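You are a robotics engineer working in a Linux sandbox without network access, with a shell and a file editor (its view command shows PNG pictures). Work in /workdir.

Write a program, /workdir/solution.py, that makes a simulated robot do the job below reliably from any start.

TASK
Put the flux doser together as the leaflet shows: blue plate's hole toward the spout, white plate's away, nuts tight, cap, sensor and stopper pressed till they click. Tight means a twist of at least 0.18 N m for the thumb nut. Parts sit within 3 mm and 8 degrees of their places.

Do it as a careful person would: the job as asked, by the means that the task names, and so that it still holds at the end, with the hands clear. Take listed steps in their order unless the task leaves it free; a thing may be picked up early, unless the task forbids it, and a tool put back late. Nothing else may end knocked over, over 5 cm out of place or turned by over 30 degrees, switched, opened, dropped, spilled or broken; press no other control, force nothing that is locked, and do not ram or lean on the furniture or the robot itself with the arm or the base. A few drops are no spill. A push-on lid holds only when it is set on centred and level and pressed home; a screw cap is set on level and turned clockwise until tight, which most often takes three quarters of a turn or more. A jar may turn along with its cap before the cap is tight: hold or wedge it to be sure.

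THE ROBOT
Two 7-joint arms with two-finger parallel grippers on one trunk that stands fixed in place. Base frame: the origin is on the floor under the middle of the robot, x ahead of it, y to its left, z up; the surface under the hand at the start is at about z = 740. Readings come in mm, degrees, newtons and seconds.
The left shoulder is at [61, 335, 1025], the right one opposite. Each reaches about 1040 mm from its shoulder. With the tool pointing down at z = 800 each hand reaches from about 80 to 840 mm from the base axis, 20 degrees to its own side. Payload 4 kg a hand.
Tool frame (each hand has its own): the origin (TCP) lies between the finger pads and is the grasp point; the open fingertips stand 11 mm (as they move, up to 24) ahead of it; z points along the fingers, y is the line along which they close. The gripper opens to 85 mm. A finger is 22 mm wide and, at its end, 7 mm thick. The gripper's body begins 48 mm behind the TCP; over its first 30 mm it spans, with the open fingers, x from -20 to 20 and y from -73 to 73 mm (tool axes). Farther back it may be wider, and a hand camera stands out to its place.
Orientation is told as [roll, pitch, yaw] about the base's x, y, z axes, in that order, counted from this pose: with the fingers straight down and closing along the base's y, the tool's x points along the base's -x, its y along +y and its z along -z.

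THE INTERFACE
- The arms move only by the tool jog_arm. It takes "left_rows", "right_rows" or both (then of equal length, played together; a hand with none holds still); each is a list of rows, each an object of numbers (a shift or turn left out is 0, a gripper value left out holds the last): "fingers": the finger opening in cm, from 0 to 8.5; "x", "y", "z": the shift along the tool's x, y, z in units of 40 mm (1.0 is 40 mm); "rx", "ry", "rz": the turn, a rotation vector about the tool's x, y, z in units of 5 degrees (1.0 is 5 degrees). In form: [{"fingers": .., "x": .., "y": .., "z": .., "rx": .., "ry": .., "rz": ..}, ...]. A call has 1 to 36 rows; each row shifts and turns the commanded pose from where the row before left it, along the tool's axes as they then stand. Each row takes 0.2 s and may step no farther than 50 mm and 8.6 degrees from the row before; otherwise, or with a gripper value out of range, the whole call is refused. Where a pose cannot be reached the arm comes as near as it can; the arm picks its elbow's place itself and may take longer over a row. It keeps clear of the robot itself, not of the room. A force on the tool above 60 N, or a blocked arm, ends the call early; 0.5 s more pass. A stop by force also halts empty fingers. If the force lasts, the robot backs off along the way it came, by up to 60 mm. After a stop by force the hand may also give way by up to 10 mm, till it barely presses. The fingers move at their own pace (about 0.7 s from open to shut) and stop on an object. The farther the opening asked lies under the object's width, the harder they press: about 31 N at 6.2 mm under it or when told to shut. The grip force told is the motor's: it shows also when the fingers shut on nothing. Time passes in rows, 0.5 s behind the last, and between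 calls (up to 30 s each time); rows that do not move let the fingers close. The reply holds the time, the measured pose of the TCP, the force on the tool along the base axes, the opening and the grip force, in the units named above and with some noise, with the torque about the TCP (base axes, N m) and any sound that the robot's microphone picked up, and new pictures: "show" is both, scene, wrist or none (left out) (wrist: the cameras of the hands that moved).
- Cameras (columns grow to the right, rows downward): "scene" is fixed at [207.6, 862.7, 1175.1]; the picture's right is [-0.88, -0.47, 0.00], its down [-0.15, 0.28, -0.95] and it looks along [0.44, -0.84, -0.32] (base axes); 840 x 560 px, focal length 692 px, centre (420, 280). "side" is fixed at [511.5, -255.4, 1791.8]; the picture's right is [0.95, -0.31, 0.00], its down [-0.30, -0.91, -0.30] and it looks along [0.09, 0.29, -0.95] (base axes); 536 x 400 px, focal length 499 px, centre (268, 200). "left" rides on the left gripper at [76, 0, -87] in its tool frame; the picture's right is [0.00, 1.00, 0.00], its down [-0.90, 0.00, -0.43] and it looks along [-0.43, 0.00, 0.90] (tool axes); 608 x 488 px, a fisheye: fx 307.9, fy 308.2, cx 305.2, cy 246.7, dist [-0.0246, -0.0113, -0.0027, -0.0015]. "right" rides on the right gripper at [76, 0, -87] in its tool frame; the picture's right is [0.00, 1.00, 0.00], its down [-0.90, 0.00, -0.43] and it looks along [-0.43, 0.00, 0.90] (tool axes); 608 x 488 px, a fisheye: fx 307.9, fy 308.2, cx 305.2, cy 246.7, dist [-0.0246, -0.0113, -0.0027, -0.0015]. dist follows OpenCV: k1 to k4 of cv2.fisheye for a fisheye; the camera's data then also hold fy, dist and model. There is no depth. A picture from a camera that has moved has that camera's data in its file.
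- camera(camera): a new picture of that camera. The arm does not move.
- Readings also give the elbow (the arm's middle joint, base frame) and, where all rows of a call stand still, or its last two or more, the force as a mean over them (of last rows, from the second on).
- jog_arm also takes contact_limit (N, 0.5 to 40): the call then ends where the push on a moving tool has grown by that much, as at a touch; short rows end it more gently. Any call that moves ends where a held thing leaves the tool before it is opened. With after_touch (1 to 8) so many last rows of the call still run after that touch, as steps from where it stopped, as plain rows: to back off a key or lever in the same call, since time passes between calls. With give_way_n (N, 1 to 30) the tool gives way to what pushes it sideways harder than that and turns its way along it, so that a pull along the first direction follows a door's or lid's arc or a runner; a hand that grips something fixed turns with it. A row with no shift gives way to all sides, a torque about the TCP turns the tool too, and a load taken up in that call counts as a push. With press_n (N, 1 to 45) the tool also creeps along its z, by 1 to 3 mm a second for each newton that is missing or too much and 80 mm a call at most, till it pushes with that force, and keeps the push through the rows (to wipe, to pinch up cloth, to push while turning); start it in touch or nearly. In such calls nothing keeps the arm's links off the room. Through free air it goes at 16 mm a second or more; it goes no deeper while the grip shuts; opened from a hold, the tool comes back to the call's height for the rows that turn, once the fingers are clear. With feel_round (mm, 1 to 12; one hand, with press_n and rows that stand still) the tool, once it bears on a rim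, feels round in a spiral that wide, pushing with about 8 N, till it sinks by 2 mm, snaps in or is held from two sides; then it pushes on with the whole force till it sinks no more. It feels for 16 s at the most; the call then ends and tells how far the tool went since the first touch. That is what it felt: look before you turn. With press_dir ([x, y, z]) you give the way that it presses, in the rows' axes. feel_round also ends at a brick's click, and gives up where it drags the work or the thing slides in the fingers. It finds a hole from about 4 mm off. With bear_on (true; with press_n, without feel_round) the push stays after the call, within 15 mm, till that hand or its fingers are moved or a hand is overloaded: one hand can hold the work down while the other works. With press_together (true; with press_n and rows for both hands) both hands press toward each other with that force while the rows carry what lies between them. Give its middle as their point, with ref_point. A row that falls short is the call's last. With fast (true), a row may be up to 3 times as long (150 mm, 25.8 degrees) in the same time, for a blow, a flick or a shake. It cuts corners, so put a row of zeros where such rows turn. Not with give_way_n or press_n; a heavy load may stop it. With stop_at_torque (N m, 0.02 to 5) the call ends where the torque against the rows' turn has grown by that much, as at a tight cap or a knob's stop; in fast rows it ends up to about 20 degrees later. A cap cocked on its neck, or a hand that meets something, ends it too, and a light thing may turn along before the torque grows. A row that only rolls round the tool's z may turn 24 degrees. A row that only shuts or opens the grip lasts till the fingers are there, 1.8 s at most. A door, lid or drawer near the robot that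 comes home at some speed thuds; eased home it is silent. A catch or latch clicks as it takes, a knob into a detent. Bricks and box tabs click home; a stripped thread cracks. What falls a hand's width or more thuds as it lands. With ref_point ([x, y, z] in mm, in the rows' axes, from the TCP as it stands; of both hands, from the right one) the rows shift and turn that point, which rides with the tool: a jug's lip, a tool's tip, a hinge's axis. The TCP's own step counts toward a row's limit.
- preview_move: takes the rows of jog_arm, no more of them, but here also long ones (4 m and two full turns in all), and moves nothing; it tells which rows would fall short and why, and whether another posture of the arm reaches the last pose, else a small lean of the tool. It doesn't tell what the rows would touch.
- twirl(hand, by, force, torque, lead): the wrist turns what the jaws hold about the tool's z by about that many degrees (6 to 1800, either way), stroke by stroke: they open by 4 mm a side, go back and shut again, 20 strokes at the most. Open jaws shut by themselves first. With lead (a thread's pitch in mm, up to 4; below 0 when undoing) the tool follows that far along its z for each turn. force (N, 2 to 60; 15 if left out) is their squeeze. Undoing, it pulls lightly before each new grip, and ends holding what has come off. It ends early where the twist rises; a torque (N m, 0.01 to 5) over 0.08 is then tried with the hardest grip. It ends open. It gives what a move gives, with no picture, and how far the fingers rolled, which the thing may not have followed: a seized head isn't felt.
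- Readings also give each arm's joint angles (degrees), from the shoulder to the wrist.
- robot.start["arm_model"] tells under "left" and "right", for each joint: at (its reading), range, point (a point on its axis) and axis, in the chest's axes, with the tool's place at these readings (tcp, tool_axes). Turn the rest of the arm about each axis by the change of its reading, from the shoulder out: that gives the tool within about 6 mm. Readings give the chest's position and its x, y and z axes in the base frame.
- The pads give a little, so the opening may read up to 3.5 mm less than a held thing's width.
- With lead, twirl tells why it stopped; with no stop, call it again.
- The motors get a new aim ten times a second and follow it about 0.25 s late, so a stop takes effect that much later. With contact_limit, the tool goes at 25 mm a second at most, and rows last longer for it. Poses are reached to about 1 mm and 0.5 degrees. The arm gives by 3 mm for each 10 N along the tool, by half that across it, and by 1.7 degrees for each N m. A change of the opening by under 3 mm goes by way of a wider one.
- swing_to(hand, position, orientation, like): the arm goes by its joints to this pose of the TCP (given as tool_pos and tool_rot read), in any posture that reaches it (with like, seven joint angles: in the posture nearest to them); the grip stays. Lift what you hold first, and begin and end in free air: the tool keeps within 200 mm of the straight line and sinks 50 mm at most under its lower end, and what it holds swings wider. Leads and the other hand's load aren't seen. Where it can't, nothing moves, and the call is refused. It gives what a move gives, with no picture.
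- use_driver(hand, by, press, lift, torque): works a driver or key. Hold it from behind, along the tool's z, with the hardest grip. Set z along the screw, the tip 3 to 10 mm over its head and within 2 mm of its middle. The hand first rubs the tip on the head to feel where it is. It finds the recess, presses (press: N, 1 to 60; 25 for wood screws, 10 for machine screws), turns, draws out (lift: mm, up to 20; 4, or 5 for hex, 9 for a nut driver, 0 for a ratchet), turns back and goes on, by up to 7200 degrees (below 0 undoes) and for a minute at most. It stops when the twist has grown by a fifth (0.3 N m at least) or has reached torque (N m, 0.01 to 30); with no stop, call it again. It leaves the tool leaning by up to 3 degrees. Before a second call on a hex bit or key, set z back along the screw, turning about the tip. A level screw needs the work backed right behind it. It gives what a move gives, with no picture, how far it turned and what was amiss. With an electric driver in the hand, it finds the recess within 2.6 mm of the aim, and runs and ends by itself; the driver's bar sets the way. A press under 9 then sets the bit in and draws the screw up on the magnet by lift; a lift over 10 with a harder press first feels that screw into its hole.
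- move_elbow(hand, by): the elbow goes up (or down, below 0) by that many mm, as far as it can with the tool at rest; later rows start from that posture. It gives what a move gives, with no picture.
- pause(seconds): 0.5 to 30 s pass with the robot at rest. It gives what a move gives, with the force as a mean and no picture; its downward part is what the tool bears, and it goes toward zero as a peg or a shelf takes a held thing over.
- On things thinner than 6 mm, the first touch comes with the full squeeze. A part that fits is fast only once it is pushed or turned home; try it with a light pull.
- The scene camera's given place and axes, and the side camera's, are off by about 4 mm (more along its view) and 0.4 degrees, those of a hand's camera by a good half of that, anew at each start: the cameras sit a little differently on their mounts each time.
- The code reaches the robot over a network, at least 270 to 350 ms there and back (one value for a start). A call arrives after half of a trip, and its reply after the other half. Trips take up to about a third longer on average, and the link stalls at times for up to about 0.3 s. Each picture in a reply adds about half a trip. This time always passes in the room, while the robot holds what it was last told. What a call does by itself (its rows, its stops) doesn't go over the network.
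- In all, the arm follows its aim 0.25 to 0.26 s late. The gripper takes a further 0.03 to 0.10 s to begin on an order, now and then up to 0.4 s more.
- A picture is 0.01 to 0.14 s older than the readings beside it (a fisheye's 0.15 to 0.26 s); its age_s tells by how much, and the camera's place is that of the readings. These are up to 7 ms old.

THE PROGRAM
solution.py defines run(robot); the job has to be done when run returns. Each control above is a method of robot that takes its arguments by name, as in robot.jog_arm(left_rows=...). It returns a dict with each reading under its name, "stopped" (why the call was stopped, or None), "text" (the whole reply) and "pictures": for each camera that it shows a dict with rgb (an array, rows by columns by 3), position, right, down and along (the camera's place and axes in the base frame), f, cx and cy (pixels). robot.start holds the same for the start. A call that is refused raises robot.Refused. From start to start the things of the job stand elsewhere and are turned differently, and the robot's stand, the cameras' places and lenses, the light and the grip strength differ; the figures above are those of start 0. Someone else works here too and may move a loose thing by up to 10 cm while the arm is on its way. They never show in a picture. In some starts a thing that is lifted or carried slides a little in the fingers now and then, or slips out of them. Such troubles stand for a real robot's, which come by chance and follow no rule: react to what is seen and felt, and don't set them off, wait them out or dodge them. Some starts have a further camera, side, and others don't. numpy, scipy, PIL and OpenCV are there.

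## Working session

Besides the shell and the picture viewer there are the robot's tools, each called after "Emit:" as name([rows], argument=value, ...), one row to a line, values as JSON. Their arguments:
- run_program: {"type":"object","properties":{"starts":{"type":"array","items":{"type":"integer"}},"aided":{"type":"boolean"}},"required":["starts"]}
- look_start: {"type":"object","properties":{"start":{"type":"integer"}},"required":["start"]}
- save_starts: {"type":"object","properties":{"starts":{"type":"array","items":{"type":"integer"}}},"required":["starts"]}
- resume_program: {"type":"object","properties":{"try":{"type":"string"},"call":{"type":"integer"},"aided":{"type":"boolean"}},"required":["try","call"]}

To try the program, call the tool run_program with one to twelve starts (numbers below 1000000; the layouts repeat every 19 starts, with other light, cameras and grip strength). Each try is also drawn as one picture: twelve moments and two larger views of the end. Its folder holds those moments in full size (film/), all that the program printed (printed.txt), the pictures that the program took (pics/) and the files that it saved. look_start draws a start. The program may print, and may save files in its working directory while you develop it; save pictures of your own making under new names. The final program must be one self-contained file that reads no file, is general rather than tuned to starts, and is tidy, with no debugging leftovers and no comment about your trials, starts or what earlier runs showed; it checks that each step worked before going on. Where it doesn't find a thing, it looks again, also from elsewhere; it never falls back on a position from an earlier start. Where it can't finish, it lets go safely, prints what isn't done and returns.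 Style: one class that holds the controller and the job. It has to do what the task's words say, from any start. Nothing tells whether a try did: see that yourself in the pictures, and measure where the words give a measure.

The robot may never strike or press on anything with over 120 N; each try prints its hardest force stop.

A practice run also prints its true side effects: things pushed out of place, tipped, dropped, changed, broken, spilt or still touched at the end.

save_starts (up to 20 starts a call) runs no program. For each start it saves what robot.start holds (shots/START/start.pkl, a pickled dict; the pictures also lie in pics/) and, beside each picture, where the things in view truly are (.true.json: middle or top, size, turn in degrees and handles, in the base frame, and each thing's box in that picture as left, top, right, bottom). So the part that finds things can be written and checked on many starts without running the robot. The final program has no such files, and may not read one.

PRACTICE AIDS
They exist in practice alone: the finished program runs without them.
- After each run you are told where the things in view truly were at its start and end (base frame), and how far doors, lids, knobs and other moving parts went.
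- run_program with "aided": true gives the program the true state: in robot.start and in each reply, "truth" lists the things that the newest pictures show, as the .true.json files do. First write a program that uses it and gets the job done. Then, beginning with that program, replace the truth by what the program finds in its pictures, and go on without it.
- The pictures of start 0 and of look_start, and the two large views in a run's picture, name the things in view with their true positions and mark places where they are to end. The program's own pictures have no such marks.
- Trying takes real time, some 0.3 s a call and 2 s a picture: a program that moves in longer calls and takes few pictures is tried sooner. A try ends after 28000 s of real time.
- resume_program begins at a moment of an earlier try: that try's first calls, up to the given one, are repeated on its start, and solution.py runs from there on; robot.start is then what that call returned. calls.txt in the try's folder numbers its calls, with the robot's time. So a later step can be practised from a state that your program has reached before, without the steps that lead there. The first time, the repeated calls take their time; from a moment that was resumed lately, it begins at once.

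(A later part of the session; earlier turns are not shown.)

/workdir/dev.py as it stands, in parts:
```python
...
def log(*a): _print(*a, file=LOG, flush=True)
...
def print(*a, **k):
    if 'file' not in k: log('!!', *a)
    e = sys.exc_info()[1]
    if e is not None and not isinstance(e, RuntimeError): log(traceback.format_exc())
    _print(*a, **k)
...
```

```bash
cd /workdir && for s in 53 54 55 56 57 61 63; do echo "-- $s"; python3 - $s <<'EOF'
import sys,re
L=[l.rstrip() for l in open(f'/workdir/runs/014_start{sys.argv[1]}/log.txt')]
pick=None;last=None;shown=0;bad=False
for i,l in enumerate(L):
    if l.startswith('== pick'): pick=l
    if l.startswith('#'):
        b='out of reach' in l or 'passed its limit' in l or 'blocked' in l
        if b and not bad and shown<3:
            shown+=1; print(re.sub(r'\s+',' ',pick)[:140]); print('  ',re.sub(r'\s+',' ',last)[:110]); print('  ',re.sub(r'\s+',' ',l).replace('out of reach, approached as far as the arm can','SHORT').replace(' (1 is at the shoulder)','')[:260]); bad=True
        if ' swi ' in l: bad=False
        last=l
EOF
done
```

```text
-- 53
== pick cap 2.2 left [ 0. 0. 27.2 0. 0. 0. ] at [759.03 344.54 740. ] tilt 0
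   #129 401 jog l rows=5 437.6 -6.6 860.8 / 0.2 59.9 138.1 w25.5 q 9 56 -44 144 -14 -75 37
   #130 404 jog l rows=19 436.5 9.5 861.2 / -6.0 56.8 130.6 w25.5 q -7 87 -85 145 -30 -91 87 left hand SHORT: row 3 (row 3: joint 4 at its end; short by 11.0 mm and 2.0 degrees)
== pick barrel 0.4 left [ 0. 0. 46.33 0. 0. 0. ] at [679.48 114.31 740. ] tilt 0
   ######## topple barrel
   #160 519 jog r rows=33 394.6 -302.8 876.5 / -3.1 6.8 -98.5 w25.0 right hand SHORT: row 24 (row 24: joint 6, 7 at its end; short by 9.0 mm and 2.0 degrees)
-- 54
== pick sensor 0.1 right [ 0. 0. 48.1 0. 0. 0. ] at [ 430.33 -178.94 740. ] tilt 0
   #59 177 jog r rows=1 429.8 -178.6 788.0 / -0.2 -0.3 -149.9 w18.1
   #60 181 jog r rows=15 517.5 -244.5 859.6 / 4.4 47.3 -165.0 w18.1 q 2 32 -13 145 -10 -45 14 right hand SHORT: row 11 (row 11: joint 4 at its end; short by 14.0 mm and 6.0 degrees)
-- 55
== pick sensor 33.3 left [-19.55 0. 41.51 0. 65. 180. ] at [ 456.05 -241.75 748.99] tilt 89 to [ 515. -165. 740.] tilt 0
   #71 228 jog l rows=1 416.2 -250.2 766.4 / 0.3 -25.1 16.2 w18.3
   #72 237 jog l rows=28 527.5 195.8 865.6 / -23.5 52.3 142.4 w18.3 q -22 84 -85 144 142 105 -92 left hand SHORT: row 23 (row 23: joint 4 at its end; short by 11.0 mm and 2.0 degrees)
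== pick stopper 0.1 right [ 0. 0. 39.7 0. 0. 0. ] at [ 514.83 -387.44 740. ] tilt 0
   #97 316 jog r rows=15 555.0 -259.6 802.4 / -0.2 60.1 -171.5 w15.5 q -40 104 -78 143 168 96 -88
   #98 318 jog r rows=5 556.4 -258.9 842.6 / -0.2 60.1 -171.4 w25.8 q -39 99 -86 145 159 99 -88 right hand SHORT: row 4 (row 4: joint 4 at its end; short by 11.0 mm and 0.0 degrees)
== pick first nut 0.1 left [ 0. 0. 28.7 0. 0. 0. ] at [404.64 -74.08 740. ] tilt 0
   #129 427 jog l rows=1 405.9 -73.9 767.9 / -0.2 -0.1 135.0 w25.6
   #130 436 jog l rows=16 533.8 221.8 837.6 / -4.4 54.1 164.4 w25.6 q -30 92 -86 144 147 101 -95 left hand SHORT: row 14 (row 14: joint 4 at its end; short by 31.0 mm and 7.0 degrees)
-- 56
== pick cap 32.6 left [12.82 0. 29.35 0. 32. 0. ] at [830.36 341.87 740. ] tilt 0 to [695. 90. 740.] tilt 0
   #143 471 jog l rows=5 419.9 -50.1 860.5 / 0.2 59.9 133.1 w25.8 q 8 62 -55 141 -18 -74 49
   #144 478 jog l rows=19 395.8 222.5 914.8 / -19.4 14.1 77.7 w25.8 left hand SHORT: row 12 (row 12: joint 6, 7 at its end; short by 38.0 mm and 7.0 degrees)
-- 57
-- 61
== pick sensor 4.0 right [ 0. 0. 48.1 0. 0. 0. ] at [ 740.38 -136.91 740. ] tilt 0
   #59 186 jog r rows=1 738.8 -136.1 788.7 / -0.1 0.2 -149.8 w17.7
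   #60 191 jog r rows=20 542.5 146.3 831.1 / 0.7 60.5 -134.8 w17.7 q 23 57 -31 113 -13 -49 33 the right wrist leant on something, up to 67 N | hardest press of base, trunk or arm so far: 45 N | stopped in row 20 (right hand): the arm was blocked (hand on somethin
== pick barrel 0.3 right [ 0. 0. 46.33 0. 0. 0. ] at [ 409.09 -310.55 740. ] tilt 0
   #214 682 jog r rows=1 409.6 -309.9 787.3 / -0.2 0.0 -179.8 w51.9 hardest press of base, trunk or arm so far: 4
   #215 688 jog r rows=22 482.7 195.9 855.4 / 0.6 61.3 -128.0 w51.9 q 11 74 -66 113 155 60 -106 the right wrist leant on something, up to 63 N | hardest press of base, trunk or arm so far: 63 N | stopped in row 22 (right hand): the arm was blocked (hand on someth
== pick stirrer 4.5 right [ 0. 0. 31.25 0. 0. 45. ] at [621.31 -79.22 740. ] tilt 0
   #235 734 jog r rows=1 622.8 -78.9 771.0 / -0.3 -0.1 -130.2 w27.1 hardest press of base, trunk or arm so far: 9
   #236 738 jog r rows=17 480.8 191.0 852.5 / -0.5 60.2 -129.3 F -0.5 1.7 2.7 T -0.55 0.27 -0.29 w25.6 q 39 49 -16 115 -7 -44 16 hardest press of base, trunk or arm so far: 92 N | stopped in row 16 (right hand): the force on the tool passed its limit at 60 N (the
-- 63
== pick cap 49.9 right [-17.16 0. 23.78 0. -35. 0. ] at [385.4 185.83 747.8 ] tilt 89 to [380. 180. 740.] tilt 0
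   #138 491 jog r rows=6 392.0 159.6 828.9 / -0.1 -50.6 120.0 w25.3 q -2 86 -82 87 -133 -45 54
   #139 497 jog r rows=31 380.0 -263.8 899.2 / -6.3 10.4 -92.3 w25.3 right hand SHORT: row 23 (row 23: joint 6, 7 at its end; short by 15.0 mm and 3.0 degrees)
```

```bash
cd /workdir && wc -l src/*.py && cat src/a_head.py src/b_class.py
```

```text
  202 src/a_head.py
   41 src/b_class.py
  167 src/c_vision.py
  203 src/d_find.py
  143 src/e_move.py
  167 src/f_plan.py
  358 src/g_job.py
    4 src/z_run.py
 1285 total
"""Assembles the flux doser from its loose parts, in the order of the leaflet."""
import re
from collections import namedtuple
from functools import partial

import cv2
import numpy as np
from scipy import fft
from scipy.spatial import cKDTree
from scipy.spatial.transform import Rotation

# Lengths are in mm, angles in degrees, poses are 4 x 4 matrices.
# A solid is (form, x, y, half size in x, half size in y, bottom, top) in its part's frame, whose
# origin lies in the middle of the part's underside. A flat solid is the mouth of a hole.
# A hold is (x, y, yaw, width, height of the fingertips) in the same frame. A part's entry is the
# height over its seat at which it first meets the drive.
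Part = namedtuple('Part', 'solids symmetry colour holds seat entry fastening')
# A dropped part may come to rest at some tilts. It is then gripped by its waist, which has a width
# between two heights; the fingers have to stay above the floor's height.
Tumble = namedtuple('Tumble', 'tilts width low high floor')
# A grip is the tool's pose in the part's frame. The part is taken from a pose either to a seat (in
# the drive's frame) or to a place on the table.
Grasp = namedtuple('Grasp', 'cost hand grip width pose seat place')
Held = namedtuple('Held', 'name hand pose width seat place tries')
View = namedtuple('View', 'hand image lens camera tool opening')


def box(length, width, low, high, x=0.0, y=0.0):
    return 'box', x, y, length / 2, width / 2, low, high


def rod(diameter, low, high, x=0.0, y=0.0, form='rod'):
    return form, x, y, diameter / 2, diameter / 2, low, high


def hole(diameter, level, x=0.0, y=0.0):
    return rod(diameter, level, level, x, y)


def plate(thickness):
    return [box(112.1, 54.1, 0, thickness), hole(6.8, thickness, -STUD), hole(6.8, thickness, STUD)]


def across(*offsets):
    return [(x, 0, yaw, 54, 2) for x in offsets for yaw in (0, 180)]


TABLE = 740.0
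STUD = 45.0
RING = 46
SIDES = {'left': 1, 'right': -1}
SHOULDER = (61, 335, 1025)
WRIST = 309.5
REACH = 728
HOME = (380, 400, 1080)
HOME_JOINTS = [-25, 12, -15, 95, 5, 72, 145]
SURVEY = ((430, 340, 985, 0), (620, 370, 985, 0), (770, 380, 1030, 20),
          (770, 130, 1030, 20), (620, 110, 985, 0), (430, 100, 985, 0))
ROW_KEYS = ('x', 'y', 'z', 'rx', 'ry', 'rz')
LEANS = (0, 8, 16, 24, 32)
CAMERA = [box(34, 34, -114, -76, 86), box(70, 16, -126, -100, 55), box(90, 50, -170, -126, 45)]
ATTEMPTS = 14
TIGHT = 0.26
THREAD_PITCH = 1.0
FREE_THREAD = 5.4
NUTS = ('first nut', 'second nut')
DOWN = np.diag([-1.0, 1, -1, 1])
MOUNT_SPREAD = (2.5, 2.5, 2.5, 0.3, 0.3, 0.3)
SURE, LIKELY = 0.55, 0.36
CELL = 2.0
TABLE_GRID = np.arange(260, 1020, CELL), np.arange(-600, 640, CELL)
LEVELS = (10, 15, 30, 57)
# Hue and its tolerance, the ranges of saturation and of brightness relative to the table's, and the
# share of a part's surface that has to show the colour.
COLOURS = {
    'grey': (0, 180, (0, 0.16), (0.5, 9), 0.4),
    'clear': (0, 180, (0, 0.16), (0.65, 1.3), 0.95),
    'black': (0, 180, (0, 0.3), (0, 0.7), 0.4),
    'white': (0, 180, (0, 0.2), (1.2, 9), 0.4),
    'blue': (221, 20, (0.3, 1), (0.4, 9), 0.4),
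    'green': (148, 20, (0.3, 1), (0.4, 9), 0.4),
    'brown': (32, 8, (0.25, 0.75), (0.45, 1.7), 0.4),
    'red': (2, 9, (0.45, 1), (0.5, 9), 0.4),
    'orange': (20, 9, (0.55, 1), (0.5, 9), 0.4),
    'yellow': (50, 10, (0.55, 1), (0.8, 9), 0.4),
}
NUT = Part([rod(16, 0, 7.2), rod(25.9, 7.2, 14.8), hole(6.3, 15.8), hole(6.3, 0)], 0, 'black', [(0, 0, 0, 26, 5)],
           (STUD, 0, 163), 14, 'screw')
# The drive, then its parts in the leaflet's order. Sizes are those of the chamfered edges as a camera
# sees them. Seats are in the drive's frame, whose -y points to the spout.
PARTS = {
    'drive': Part([box(158.3, 108.3, 0, 10.2), box(111.2, 59.3, 10.2, 60.4), hole(9.5, 60.4, 0, -14.5),
                   rod(5.8, 60.4, 174, -STUD), rod(5.8, 60.4, 174, STUD), box(8, 8, 60.4, 106), rod(5, 106, 119)]
                  + [hole(5.7, 10.2, x, y) for x in (-68.4, 68.4) for y in (-20, 20)],
                  360, 'grey', [], (0, 0, 0), 0, None),
    'blue plate': Part(plate(9.4) + [hole(11.9, 9.4), hole(9.3, 9.4, 0, -14.5)],
                       360, 'blue', across(-15, 15), (0, 0, 62), 115, 'rest'),
    'wheel': Part([rod(39.6, 0, 11.4), box(8.4, 8.4, 11.4, 11.4)]
                  + [hole(6.4, 11.4, x, y) for x, y in ((14.5, 0), (0, 14.5), (-14.5, 0), (0, -14.5))],
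                  90, 'brown', [(0, 0, yaw, 40, 2) for yaw in range(0, 90, 15)], (0, 0, 72), 50, 'rest'),
    'housing': Part(plate(11.5) + [hole(41.8, 11.5)], 180, 'black',
                    across(-15, 15) + [(37, 0, yaw, 38, 2) for yaw in (90, 270)], (0, 0, 72), 105, 'rest'),
    'white plate': Part(plate(9.4) + [hole(11.9, 9.4), hole(9.3, 9.4, 0, 14.5), hole(40.7, 15), hole(45.1, 15)],
                        360, 'white', across(0, -15, 15) + [(0, 0, yaw, RING, 11) for yaw in (60, 90, 120, 240, 270, 300)],
                        (0, 0, 84), 93, 'rest'),
    'stirrer': Part([rod(18.7, 0, 15), box(8.4, 8.4, 15, 15), box(37.7, 2.8, 0, 11.8), box(2.8, 37.7, 0, 11.8)],
                    90, 'grey', [(0, 0, 45, 25, 7.5)], (0, 0, 94), 28, 'rest'),
    'cap': Part([rod(15.6, 0, 12.6), rod(11.7, 12.6, 15), hole(5.5, 0)], 0, 'red', [(0, 0, 0, 16, 3)], (0, 0, 110.5), 12, 'click'),
    'barrel': Part([rod(51.7, 0, 54.1, form='glass'), hole(45.9, 54.1)], 0, 'clear', [(0, 0, 0, 52, 26)],
                   (0, 0, 94), 32, 'rest'),
    'holder': Part(plate(12.9) + [box(31.9, 40, 0, 12.9, 0, 37.9), hole(18.7, 12.9), hole(12.5, 12.9, 0, 42)],
                   360, 'green', across(-31, 31) + [(0, 44, yaw, 32, 2) for yaw in (90, 270)], (0, 0, 149), 28, 'rest'),
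    'first nut': NUT,
    'second nut': NUT._replace(seat=(-STUD, 0, 163)),
    'stopper': Part([rod(17.4, 0, 10), rod(25.9, 10, 11.5), rod(15.3, 11.5, 28.4)], 0, 'yellow',
                    [(0, 0, 0, 16, 15.5)], (0, 0, 153), 10, 'click'),
    'sensor': Part([rod(11.8, 0, 15), rod(18, 15, 45.6), rod(14.1, 45.6, 56.6)], 0, 'orange',
                   [(0, 0, 0, 18, 24)], (0, 42, 151), 14, 'click'),
}
TUMBLES = {
    'wheel': Tumble((90,), 40, 0, 12, -99),
    'stirrer': Tumble((90, 180), 28, 0, 12, -99),
    'cap': Tumble((90, 180), 16, 0, 12.5, -99),
    'barrel': Tumble((90,), 52, 10, 45, -99),
    **dict.fromkeys(NUTS, Tumble((90, 180), 26, 7, 15, -99)),
    'stopper': Tumble((107, 67), 16, 13, 28, 13.5),
    'sensor': Tumble((90,), 18, 22, 45, 19),
}


def pose_of(position=(0, 0, 0), turn=(0, 0, 0)):
    """The pose with this position and this rotation vector."""
    pose = np.eye(4)
    pose[:3, :3] = Rotation.from_rotvec(turn, degrees=True).as_matrix()
    pose[:3, 3] = position
    return pose


def spin(yaw):
    return pose_of(turn=(0, 0, yaw))


def carry(pose, points):
    return np.asarray(points) @ pose[:3, :3].T + pose[:3, 3]


def inverse(pose):
    return np.linalg.inv(pose)


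def turn_of(pose):
    return Rotation.from_matrix(pose[:3, :3]).as_rotvec(degrees=True)


def heading(vector):
    return np.degrees(np.arctan2(vector[1], vector[0]))


def wrap(angle, period=360):
    return (angle + period / 2) % period - period / 2


def length(vector):
    return np.linalg.norm(vector, axis=-1)


def raised(pose, height):
    return pose_of((0, 0, height)) @ pose


def height_of(name):
    return max(solid[6] for solid in PARTS[name].solids)


def tilt_of(pose):
    return np.degrees(np.arccos(np.clip(pose[2, 2], -1, 1)))


def around(radius, count=6):
    """Level shifts of this length to all sides."""
    return [pose_of(carry(spin(360 * i / count), (radius, 0, 0))) for i in range(count)]


def grid_around(place):
    return [np.arange(middle - 190, middle + 190, CELL) for middle in place[:2, 3]]


def row_between(before, after):
    """The row that moves the tool from one pose to another."""
    change = inverse(before) @ after
    return dict(zip(ROW_KEYS, [*change[:3, 3] / 40, *turn_of(change) / 5]))


def best_of(results):
    """Of several (pose, score), the one with the highest score."""
    return max(results, key=lambda result: result[1], default=(None, 0))


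def blend(start, end, share):
    """The pose that lies this share of the way from one pose to another."""
    change = inverse(start) @ end
    return start @ pose_of(share * change[:3, 3], share * turn_of(change))

class Assembler:
    """The robot's controller and the assembly job."""

    def __init__(self, robot):
        self.robot = robot
        self.tool, self.opening, self.joints, self.force = {}, {}, {}, {}
        self.goal, self.doubt = {}, {}
        self.mount = {hand: np.eye(4) for hand in SIDES}
        self.grey = {}
        self.drive = None
        self.loose = {}
        self.trail = []
        self.decoys = []
        self.built = []
        self.clutter = np.zeros((0, 3))
        self.leaflet = np.zeros((0, 3))
        self.active = 'left'
        self.held = None
        self.troubles = 0
        self.heard = ''
        self.read(robot.start)
        for hand in SIDES:
            self.reset_goal(hand)

    @staticmethod
    def fingertip(opening):
        """How far the fingertips stand ahead of the TCP."""
        return float(np.interp(opening, (0, 16, 26, 40, 54, 70, 85), (24.2, 24.2, 23.7, 22.3, 20, 16, 10.9)))

    def gripper(self, opening):
        """The gripper as solids in the tool's frame."""
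        tip, inner = self.fingertip(opening), opening / 2
        solids = [box(42, 84, -100, -46), rod(78, -190, -96), rod(90, -340, -190), box(26, 34, -117, -78, -40)]
        for side in (-1, 1):
            solids += [box(24, 9, tip - 20, tip + 1, 0, side * (inner + 4)),
                       box(24, 17, tip - 40, tip - 14, 0, side * (inner + 8)),
                       box(42, 36, tip - 62, tip - 38, 0, side * (inner + 14)),
                       box(42, inner + 22, -82, tip - 58, 0, side * (inner / 2 + 21))]
        return solids
```

```bash
cd /workdir && cat src/e_move.py src/f_plan.py
```

```text
    # ---- Moving ----

    def read(self, reply):
        self.heard += reply['text']
        for hand in SIDES:
            if f'{hand}_tool_pos' in reply:
                tool = pose_of(reply[f'{hand}_tool_pos'])
                tool[:3, :3] = Rotation.from_euler('xyz', reply[f'{hand}_tool_rot'], degrees=True).as_matrix()
                self.tool[hand] = tool @ DOWN
                self.opening[hand] = reply[f'{hand}_width']
                self.joints[hand] = reply[f'{hand}_joint angles']
                self.force[hand] = np.array(reply[f'{hand}_contact_force'], float)
        return reply

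    def look(self, hand):
        picture = self.read(self.robot.camera(camera=hand))['pictures'][hand]
        return self.view_of(hand, picture, self.tool[hand], self.opening[hand])

    def reset_goal(self, hand):
        """Takes the tool's measured pose for its commanded one, which the robot doesn't tell."""
        self.goal[hand], self.doubt[hand] = self.tool[hand], 1

    def update_goal(self, hand, rows):
        """Carries the commanded pose along the rows; a tool in free air shows where it is, but for backlash."""
        for row in rows:
            values = np.array([row.get(key, 0) for key in ROW_KEYS])
            self.goal[hand] = self.goal[hand] @ pose_of(40 * values[:3], 5 * values[3:])
        if length(self.force[hand]) < 2.5:
            self.goal[hand] = blend(self.goal[hand], self.tool[hand], self.doubt[hand])
            self.doubt[hand] = max(0.3, self.doubt[hand] / 2)

    def jog(self, hand, rows, **options):
        """Plays any number of rows; returns why they were stopped, or None."""
        for first in range(0, len(rows), 36):
            batch = [{key: float(value) for key, value in row.items()} for row in rows[first:first + 36]]
            stopped = self.read(self.robot.jog_arm(**{f'{hand}_rows': batch}, **options))['stopped']
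            if stopped or 'press_n' in options:
                self.reset_goal(hand)
            else:
                self.update_goal(hand, batch)
            self.check_hold()
            if stopped:
                return stopped
        return None

    def check_hold(self):
        if self.held and self.opening[self.held.hand] < self.held.width - 4:
            lost, self.held = self.held, None
            self.trail.append(self.tool[lost.hand])
            raise RuntimeError(f'the {lost.name} slipped out of the fingers')

    def follow(self, hand, poses, step=45, opening=None, **options):
        """Sets the fingers if told to, then leads the tool through these poses, easing it in and out."""
        stations = [self.goal[hand]]
        for pose in poses:
            here = stations[-1]
            count = int(max(length(pose[:3, 3] - here[:3, 3]) / step, length(turn_of(inverse(here) @ pose)) / 8)) + 1
            stations += [blend(here, pose, (i + 1) / count) for i in range(count)]
        if not options:
            stations.insert(1, blend(*stations[:2], 0.3))
            stations.insert(-1, blend(*stations[-2:], 0.75))
        rows = [] if opening is None else [{'fingers': min(opening, 85) / 10}]
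        return self.jog(hand, rows + list(map(row_between, stations, stations[1:])), **options)

    def go_to_level(self, hand, level, **options):
        """Moves the tool straight up or down."""
        tool = self.tool[hand]
        return self.follow(hand, [self.within_reach(hand, raised(tool, level - tool[2, 3]))], **options)

    @staticmethod
    def wrist_offset(hand, tool):
        """From the shoulder to the wrist."""
        return tool[:3, 3] - WRIST * tool[:3, 2] - np.multiply(SHOULDER, (1, SIDES[hand], 1))

    def within_reach(self, hand, tool):
        """The pose, drawn level toward the shoulder as far as it is out of reach."""
        offset = self.wrist_offset(hand, tool)
        spare = np.sqrt(max(REACH ** 2 - offset[2] ** 2, 0)) / length(offset[:2]) - 1
        return pose_of((*(offset[:2] * min(spare, 0)), 0)) @ tool

    def attitude(self, hand, tool):
        """The tool's lean (a rotation vector), its yaw, and the wrist's twist from one end of its range."""
        axis = np.cross((0, 0, -1), tool[:3, 2])
        lean = axis / (length(axis) + 1e-12) * np.degrees(np.arctan2(length(axis), -tool[2, 2]))
        yaw = heading((pose_of(turn=-lean) @ tool)[:3, 1]) - 90
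        return lean, yaw, SIDES[hand] * (yaw - heading(self.wrist_offset(hand, tool))) % 360

    def flying_level(self, tool, points):
        """The height at which a tool in this place and attitude clears the points with its wrist and its load."""
        def top(centre, radius):
            return points[length(points[:, :2] - centre[:2]) < radius, 2].max(initial=TABLE + 58)

        hang = max(25, length(self.held.pose[:3, 3]) + 4 if self.held else 0)
        wrist = [top(tool[:3, 3] - back * tool[:3, 2], 75) + back * tool[2, 2] + 55 for back in (180, 280)]
        return max(top(tool[:3, 3], 125) + hang + 9, *wrist)

    def travel(self, hand, target, opening=None):
        """Goes to a pose over the top of everything in the way, turning the way that the wrist allows."""
        start, target = self.tool[hand], self.within_reach(hand, target)
        (lean, yaw, twist), (new_lean, _, new_twist) = self.attitude(hand, start), self.attitude(hand, target)
        twist += 360 * round((180 - self.joints[hand][6] - twist) / 360)
        if abs(wrap(new_twist - twist)) < 25 and -15 < twist + wrap(new_twist - twist) < 375:
            new_twist = twist + wrap(new_twist - twist)
        turn = (SIDES[hand] * (new_twist - twist)
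                + wrap(heading(self.wrist_offset(hand, target)) - heading(self.wrist_offset(hand, start))))
        distance = length(target[:2, 3] - start[:2, 3])
        shares = np.linspace(0, 1, int(max(distance / 35, np.hypot(turn, length(new_lean - lean)) / 7.5)) + 2)
        path = [pose_of(start[:3, 3] + share * (target[:3, 3] - start[:3, 3]), lean + share * (new_lean - lean))
                @ spin(yaw + share * turn) @ DOWN for share in shares]
        points = self.obstacles()
        needed = np.array([self.flying_level(pose, points) for pose in path])
        needed[0], needed[-1] = max(needed[0], start[2, 3]), max(needed[-1], target[2, 3])
        needed = np.minimum(np.maximum.accumulate(needed), np.maximum.accumulate(needed[::-1])[::-1])
        needed = (needed[None] - 28 * np.abs(np.arange(len(path))[:, None] - np.arange(len(path)))).max(1)
        path = [self.within_reach(hand, raised(pose, z - pose[2, 3])) for pose, z in zip(path, needed)]
        if distance < 12 and abs(turn) < 12:
            path = []
        if abs(self.opening[hand] - (opening or 0)) < 3:
            opening = None
        if self.follow(hand, path + [target], opening=opening) or length(self.tool[hand][:3, 3] - target[:3, 3]) > 15:
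            raise RuntimeError(f'the {hand} hand was held up on its way')

    def swing_home(self, hand):
        side = SIDES[hand]
        self.read(self.robot.swing_to(hand=hand, position=[HOME[0], side * HOME[1], HOME[2]],
                                      orientation=[0, 0, side * 45], like=HOME_JOINTS))
        self.reset_goal(hand)

    def park(self, hand):
        """Takes a hand out of the other's way and gives its arm the usual posture."""
        home = pose_of(np.multiply(HOME, (1, SIDES[hand], 1)), (0, 0, SIDES[hand] * 45)) @ DOWN
        if length(self.tool[hand][:3, 3] - home[:3, 3]) > 20:
            self.travel(hand, home)
        if np.abs(np.subtract(self.joints[hand], HOME_JOINTS)).max() > 30:
            self.swing_home(hand)

    def use(self, hand):
        """Makes room for this hand."""
        for other in SIDES:
            if other != hand or abs(self.joints[hand][2]) > 65:
                self.park(other)
        self.active = hand

    # ---- Planning grasps ----

    def assembly(self):
        """The drive with all that sits on it, as solids in the drive's frame."""
        return [(form, x + seat[0], y + seat[1], half_x, half_y, low + seat[2], high + seat[2])
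                for name in ['drive'] + self.built for seat in [PARTS[name].seat]
                for form, x, y, half_x, half_y, low, high in PARTS[name].solids]

    def known_points(self, but=None):
        """Points all over the drive and the loose parts."""
        things = [(PARTS[name].solids, pose) for name, pose in self.loose.items() if name != but]
        things += [] if self.drive is None else [(self.assembly(), self.drive)]
        return np.vstack([np.zeros((0, 3))] + [carry(pose, self.surface(solids, 6)) for solids, pose in things])

    def clearance(self, tool, opening, points):
        """How near the gripper comes to those of the points that stand above its fingertips."""
        floor = (tool @ pose_of((0, 0, self.fingertip(opening))))[2, 3] - 11 * abs(tool[2, 0])
        floor = TABLE if abs(tool[2, 0]) > 0.55 else floor
        near = length(points[:, :2] - (tool[:2, 3] - 150 * tool[:2, 2])) < 190 + 60 * abs(tool[2, 0])
        local = carry(inverse(tool), points[(points[:, 2] > floor) & near])
        nearest = 30.0
        for form, x, y, half_x, half_y, low, high in self.gripper(opening) + CAMERA:
            outside = np.abs(local - (x, y, (low + high) / 2))
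            if form == 'rod':
                outside[:, 0], outside[:, 1] = length(outside[:, :2]), 0
            outside -= (half_x, half_y, (high - low) / 2)
            nearest = (length(np.maximum(outside, 0)) + np.minimum(outside.max(1), 0)).min(initial=nearest)
        return nearest

    def body_height(self, tool):
        """How high the gripper's body and its camera stay over the table."""
        corners = [(x + side * half_x, 0, high) for _, x, _, half_x, _, _, high in self.gripper(85) + CAMERA
                   for side in (-1, 1) if high < -20]
        return carry(tool, corners)[:, 2].min() - TABLE

    def stance_cost(self, hand, tool, opening, points, headroom):
        """How awkward a tool pose is; infinite if it is out of reach or the gripper doesn't fit there."""
        offset = self.wrist_offset(hand, tool)
        stretch, steep = length(offset + (0, 0, headroom)), abs(tool[2, 0]) > 0.55
        backward = -tool[:2, 2] @ offset[:2] / length(offset[:2])
        if stretch > REACH or length(offset[:2]) < (330 if steep else 230) or backward > 0.6:
            return np.inf
        room = min(self.clearance(tool, opening, points), self.body_height(tool) - 3)
        if room < 1:
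            return np.inf
        twist = abs(self.attitude(hand, tool)[2] - 180)
        return (max(0, stretch - 690) / 6 + twist / 100 + max(0, twist - (115 if steep else 150)) / 3
                + 20 * max(0, backward) + 2 * max(0, 10 - room)
                + max(0, 10 - self.clearance(tool, opening, self.clutter)))

    def grips(self, name):
        """The ways to hold an upright part: the grip, the part's width there, and a cost."""
        found = []
        for x, y, yaw, width, tips in PARTS[name].holds:
            aside = 8 * (width == RING)
            for lean in LEANS:
                edge = pose_of((x, y, tips + (11 - aside) * np.sin(np.radians(lean))), (0, 0, yaw)) @ DOWN
                grip = edge @ pose_of(turn=(0, lean, 0)) @ pose_of((aside, 0, -self.fingertip(width)))
                found.append((grip, width, lean + np.hypot(x, y) / 10 + aside))
        return found

    @staticmethod
    def next_tilt(name, tilt):
        """The next way for a tumbled part to rest on its way back to upright."""
        return max(other for other in (0, *TUMBLES[name].tilts) if other < tilt)

    def turning_grips(self, name, tilt, new_tilt):
        """Like grips, for a tumbled part that is to rest at a new tilt: the tool leans one way, then the other."""
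        _, width, low, high, floor = TUMBLES[name]
        rests = self.rest_of(name, tilt), self.rest_of(name, new_tilt)
        tips = np.mgrid[-12:13, 0:1, -8:17].reshape(3, -1).T
        corners = tips[:, None] + [(-11, 0, 0), (11, 0, 0)]
        found = []
        for yaw, lean in np.mgrid[0:360:180, -180:180:5].reshape(2, -1).T:
            frame = (pose_of((0, 0, (low + high) / 2), (0, 0, PARTS[name].holds[0][2] + yaw))
                     @ DOWN @ pose_of(turn=(0, lean, 0)))
            leans = np.array([heading([-tool[2, 2], tool[2, 0]]) for tool in (rest @ frame for rest in rests)])
            if leans.min() < -45 or leans.max() > 68:
                continue
            waist = carry(inverse(frame), np.outer(np.arange(low, high), (0, 0, 1))) - tips[:, None]
            covered = ((np.abs(waist[..., 0]) < 10) & (waist[..., 2] < -0.5) & (waist[..., 2] > -28)).sum(1)
            taking, leaving = (carry(rest @ frame, corners)[..., 2].min(1) - TABLE - 2 for rest in rests)
            costs = 2 * np.maximum(0, 16 - covered) + 2 * np.maximum(0, -leaving) + np.abs(tips[:, 0]) / 5
            costs[(covered < 4) | (taking < 0) | (leaving < -6) | (carry(frame, corners)[..., 2].min(1) < floor)] = np.inf
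            if costs.min() < np.inf:
                grip = frame @ pose_of(tips[costs.argmin()] - (0, 0, self.fingertip(width)))
                found.append((grip, width, costs.min() + (leans - 8) @ (leans - 8) / 200))
        return found

    @staticmethod
    def variants(name, pose):
        """All poses in which a part looks as it does in this one, and is gripped alike."""
        period = 360 if abs(pose[2, 2]) < 0.9 else PARTS[name].symmetry or 15
        return [pose @ spin(yaw) for yaw in range(0, 360, period)]

    def best_stance(self, hand, grip, opening, poses, points, headroom):
        return min(((self.stance_cost(hand, pose @ grip, opening, points, headroom), pose) for pose in poses),
                   key=lambda option: option[0])

    def seat_of(self, name):
        return self.drive @ pose_of(PARTS[name].seat)

    def nearer_hand(self, place):
        return min(SIDES, key=lambda hand: length(self.wrist_offset(hand, pose_of(place[:3, 3]) @ DOWN)))

    def obstacles(self, but=None):
        return np.vstack([self.known_points(but), self.leaflet])

    def plan(self, name, pose):
        """The best grasp with which one hand can take a part from this pose to its seat, or None."""
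        part, points = PARTS[name], self.obstacles(name)
        best = Grasp(np.inf, *[None] * 6)
        for grip, width, cost in sorted(self.grips(name), key=lambda option: option[2]) if tilt_of(pose) < 5 else ():
            upright = -grip[2, 2] > np.cos(np.radians(1 if part.fastening == 'screw' else 10))
            for hand in SIDES if upright and cost < best.cost and width != RING else ():
                picking, start = self.best_stance(hand, grip, width + 18, self.variants(name, pose), points, 15)
                if cost + picking < best.cost:
                    placing, seat = self.best_stance(hand, grip, width + 10, self.variants(name, self.seat_of(name)),
                                                     points, part.entry + 10)
                    if cost + picking + placing < best.cost:
                        best = Grasp(cost + picking + placing, hand, grip, width, start, inverse(self.drive) @ seat, None)
        return best if best.hand else None

    def pick_options(self, name, pose, grips):
        """The grasps that are possible with these grips, the best first."""
        points, options = self.obstacles(name), []
        for grip, width, cost in grips:
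            for hand in SIDES:
                picking, start = self.best_stance(hand, grip, width + 18, self.variants(name, pose), points, 15)
                if picking < np.inf:
                    options.append(Grasp(cost + picking, hand, grip, width, start, None, None))
        return sorted(options, key=lambda option: option.cost)

    def free_place(self, name, grasp, tilt=0):
        """A pose on a bare spot of the table where a part in this grasp can be put, to be taken on from there."""
        points, rest = self.obstacles(name), self.rest_of(name, tilt)
        spots = np.mgrid[380:740:15, -300:301:15].reshape(2, -1).T
        radius = length(carry(rest, self.surface(PARTS[name].solids, 10))[:, :2]).max()
        room = cKDTree(np.vstack([points, self.clutter])[:, :2]).query(spots)[0] - radius
        stretches = [length(spots - np.multiply(SHOULDER[:2], (1, SIDES[hand])))
                     for hand in (grasp.hand, self.nearer_hand(self.seat_of(name)))]
        usable = (room > 15) & (np.max(stretches, 0) < 690)
        cost = length(spots - grasp.pose[:2, 3]) + 8 * np.maximum(0, (75 if tilt else 55) - room)
        onward = self.turning_grips(name, tilt, self.next_tilt(name, tilt)) if tilt else None
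        for spot in spots[usable][np.argsort(cost[usable])][:90:3]:
            poses = [pose_of((*spot, 0), (0, 0, yaw)) @ rest for yaw in range(0, 360, 15)]
            costs = np.array([self.stance_cost(grasp.hand, pose @ grasp.grip, grasp.width + 18, points, 60)
                              + abs(wrap(heading(pose[:, 1]) - heading(grasp.pose[:, 1]))) / 30 for pose in poses])
            if tilt:
                costs += [min([option.cost for option in self.pick_options(name, pose, onward)], default=np.inf)
                          if cost < 25 else np.inf for pose, cost in zip(poses, costs)]
            best = poses[costs.argmin()]
            if costs.min() < 90 if tilt else costs.min() < 25 and self.plan(name, best):
                return best
        return None

    def plan_relay(self, name, pose):
        """A grasp that takes a part to a better spot or brings it nearer to upright, or None."""
        tilt = round(tilt_of(pose))
        for new_tilt in (self.next_tilt(name, tilt), tilt) if tilt else (0,):
            grips = self.turning_grips(name, tilt, new_tilt) if tilt else self.grips(name)
            for grasp in self.pick_options(name, pose, grips)[:4]:
                place = self.free_place(name, grasp, new_tilt)
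                if place is not None:
                    return grasp._replace(place=place)
        return None
```

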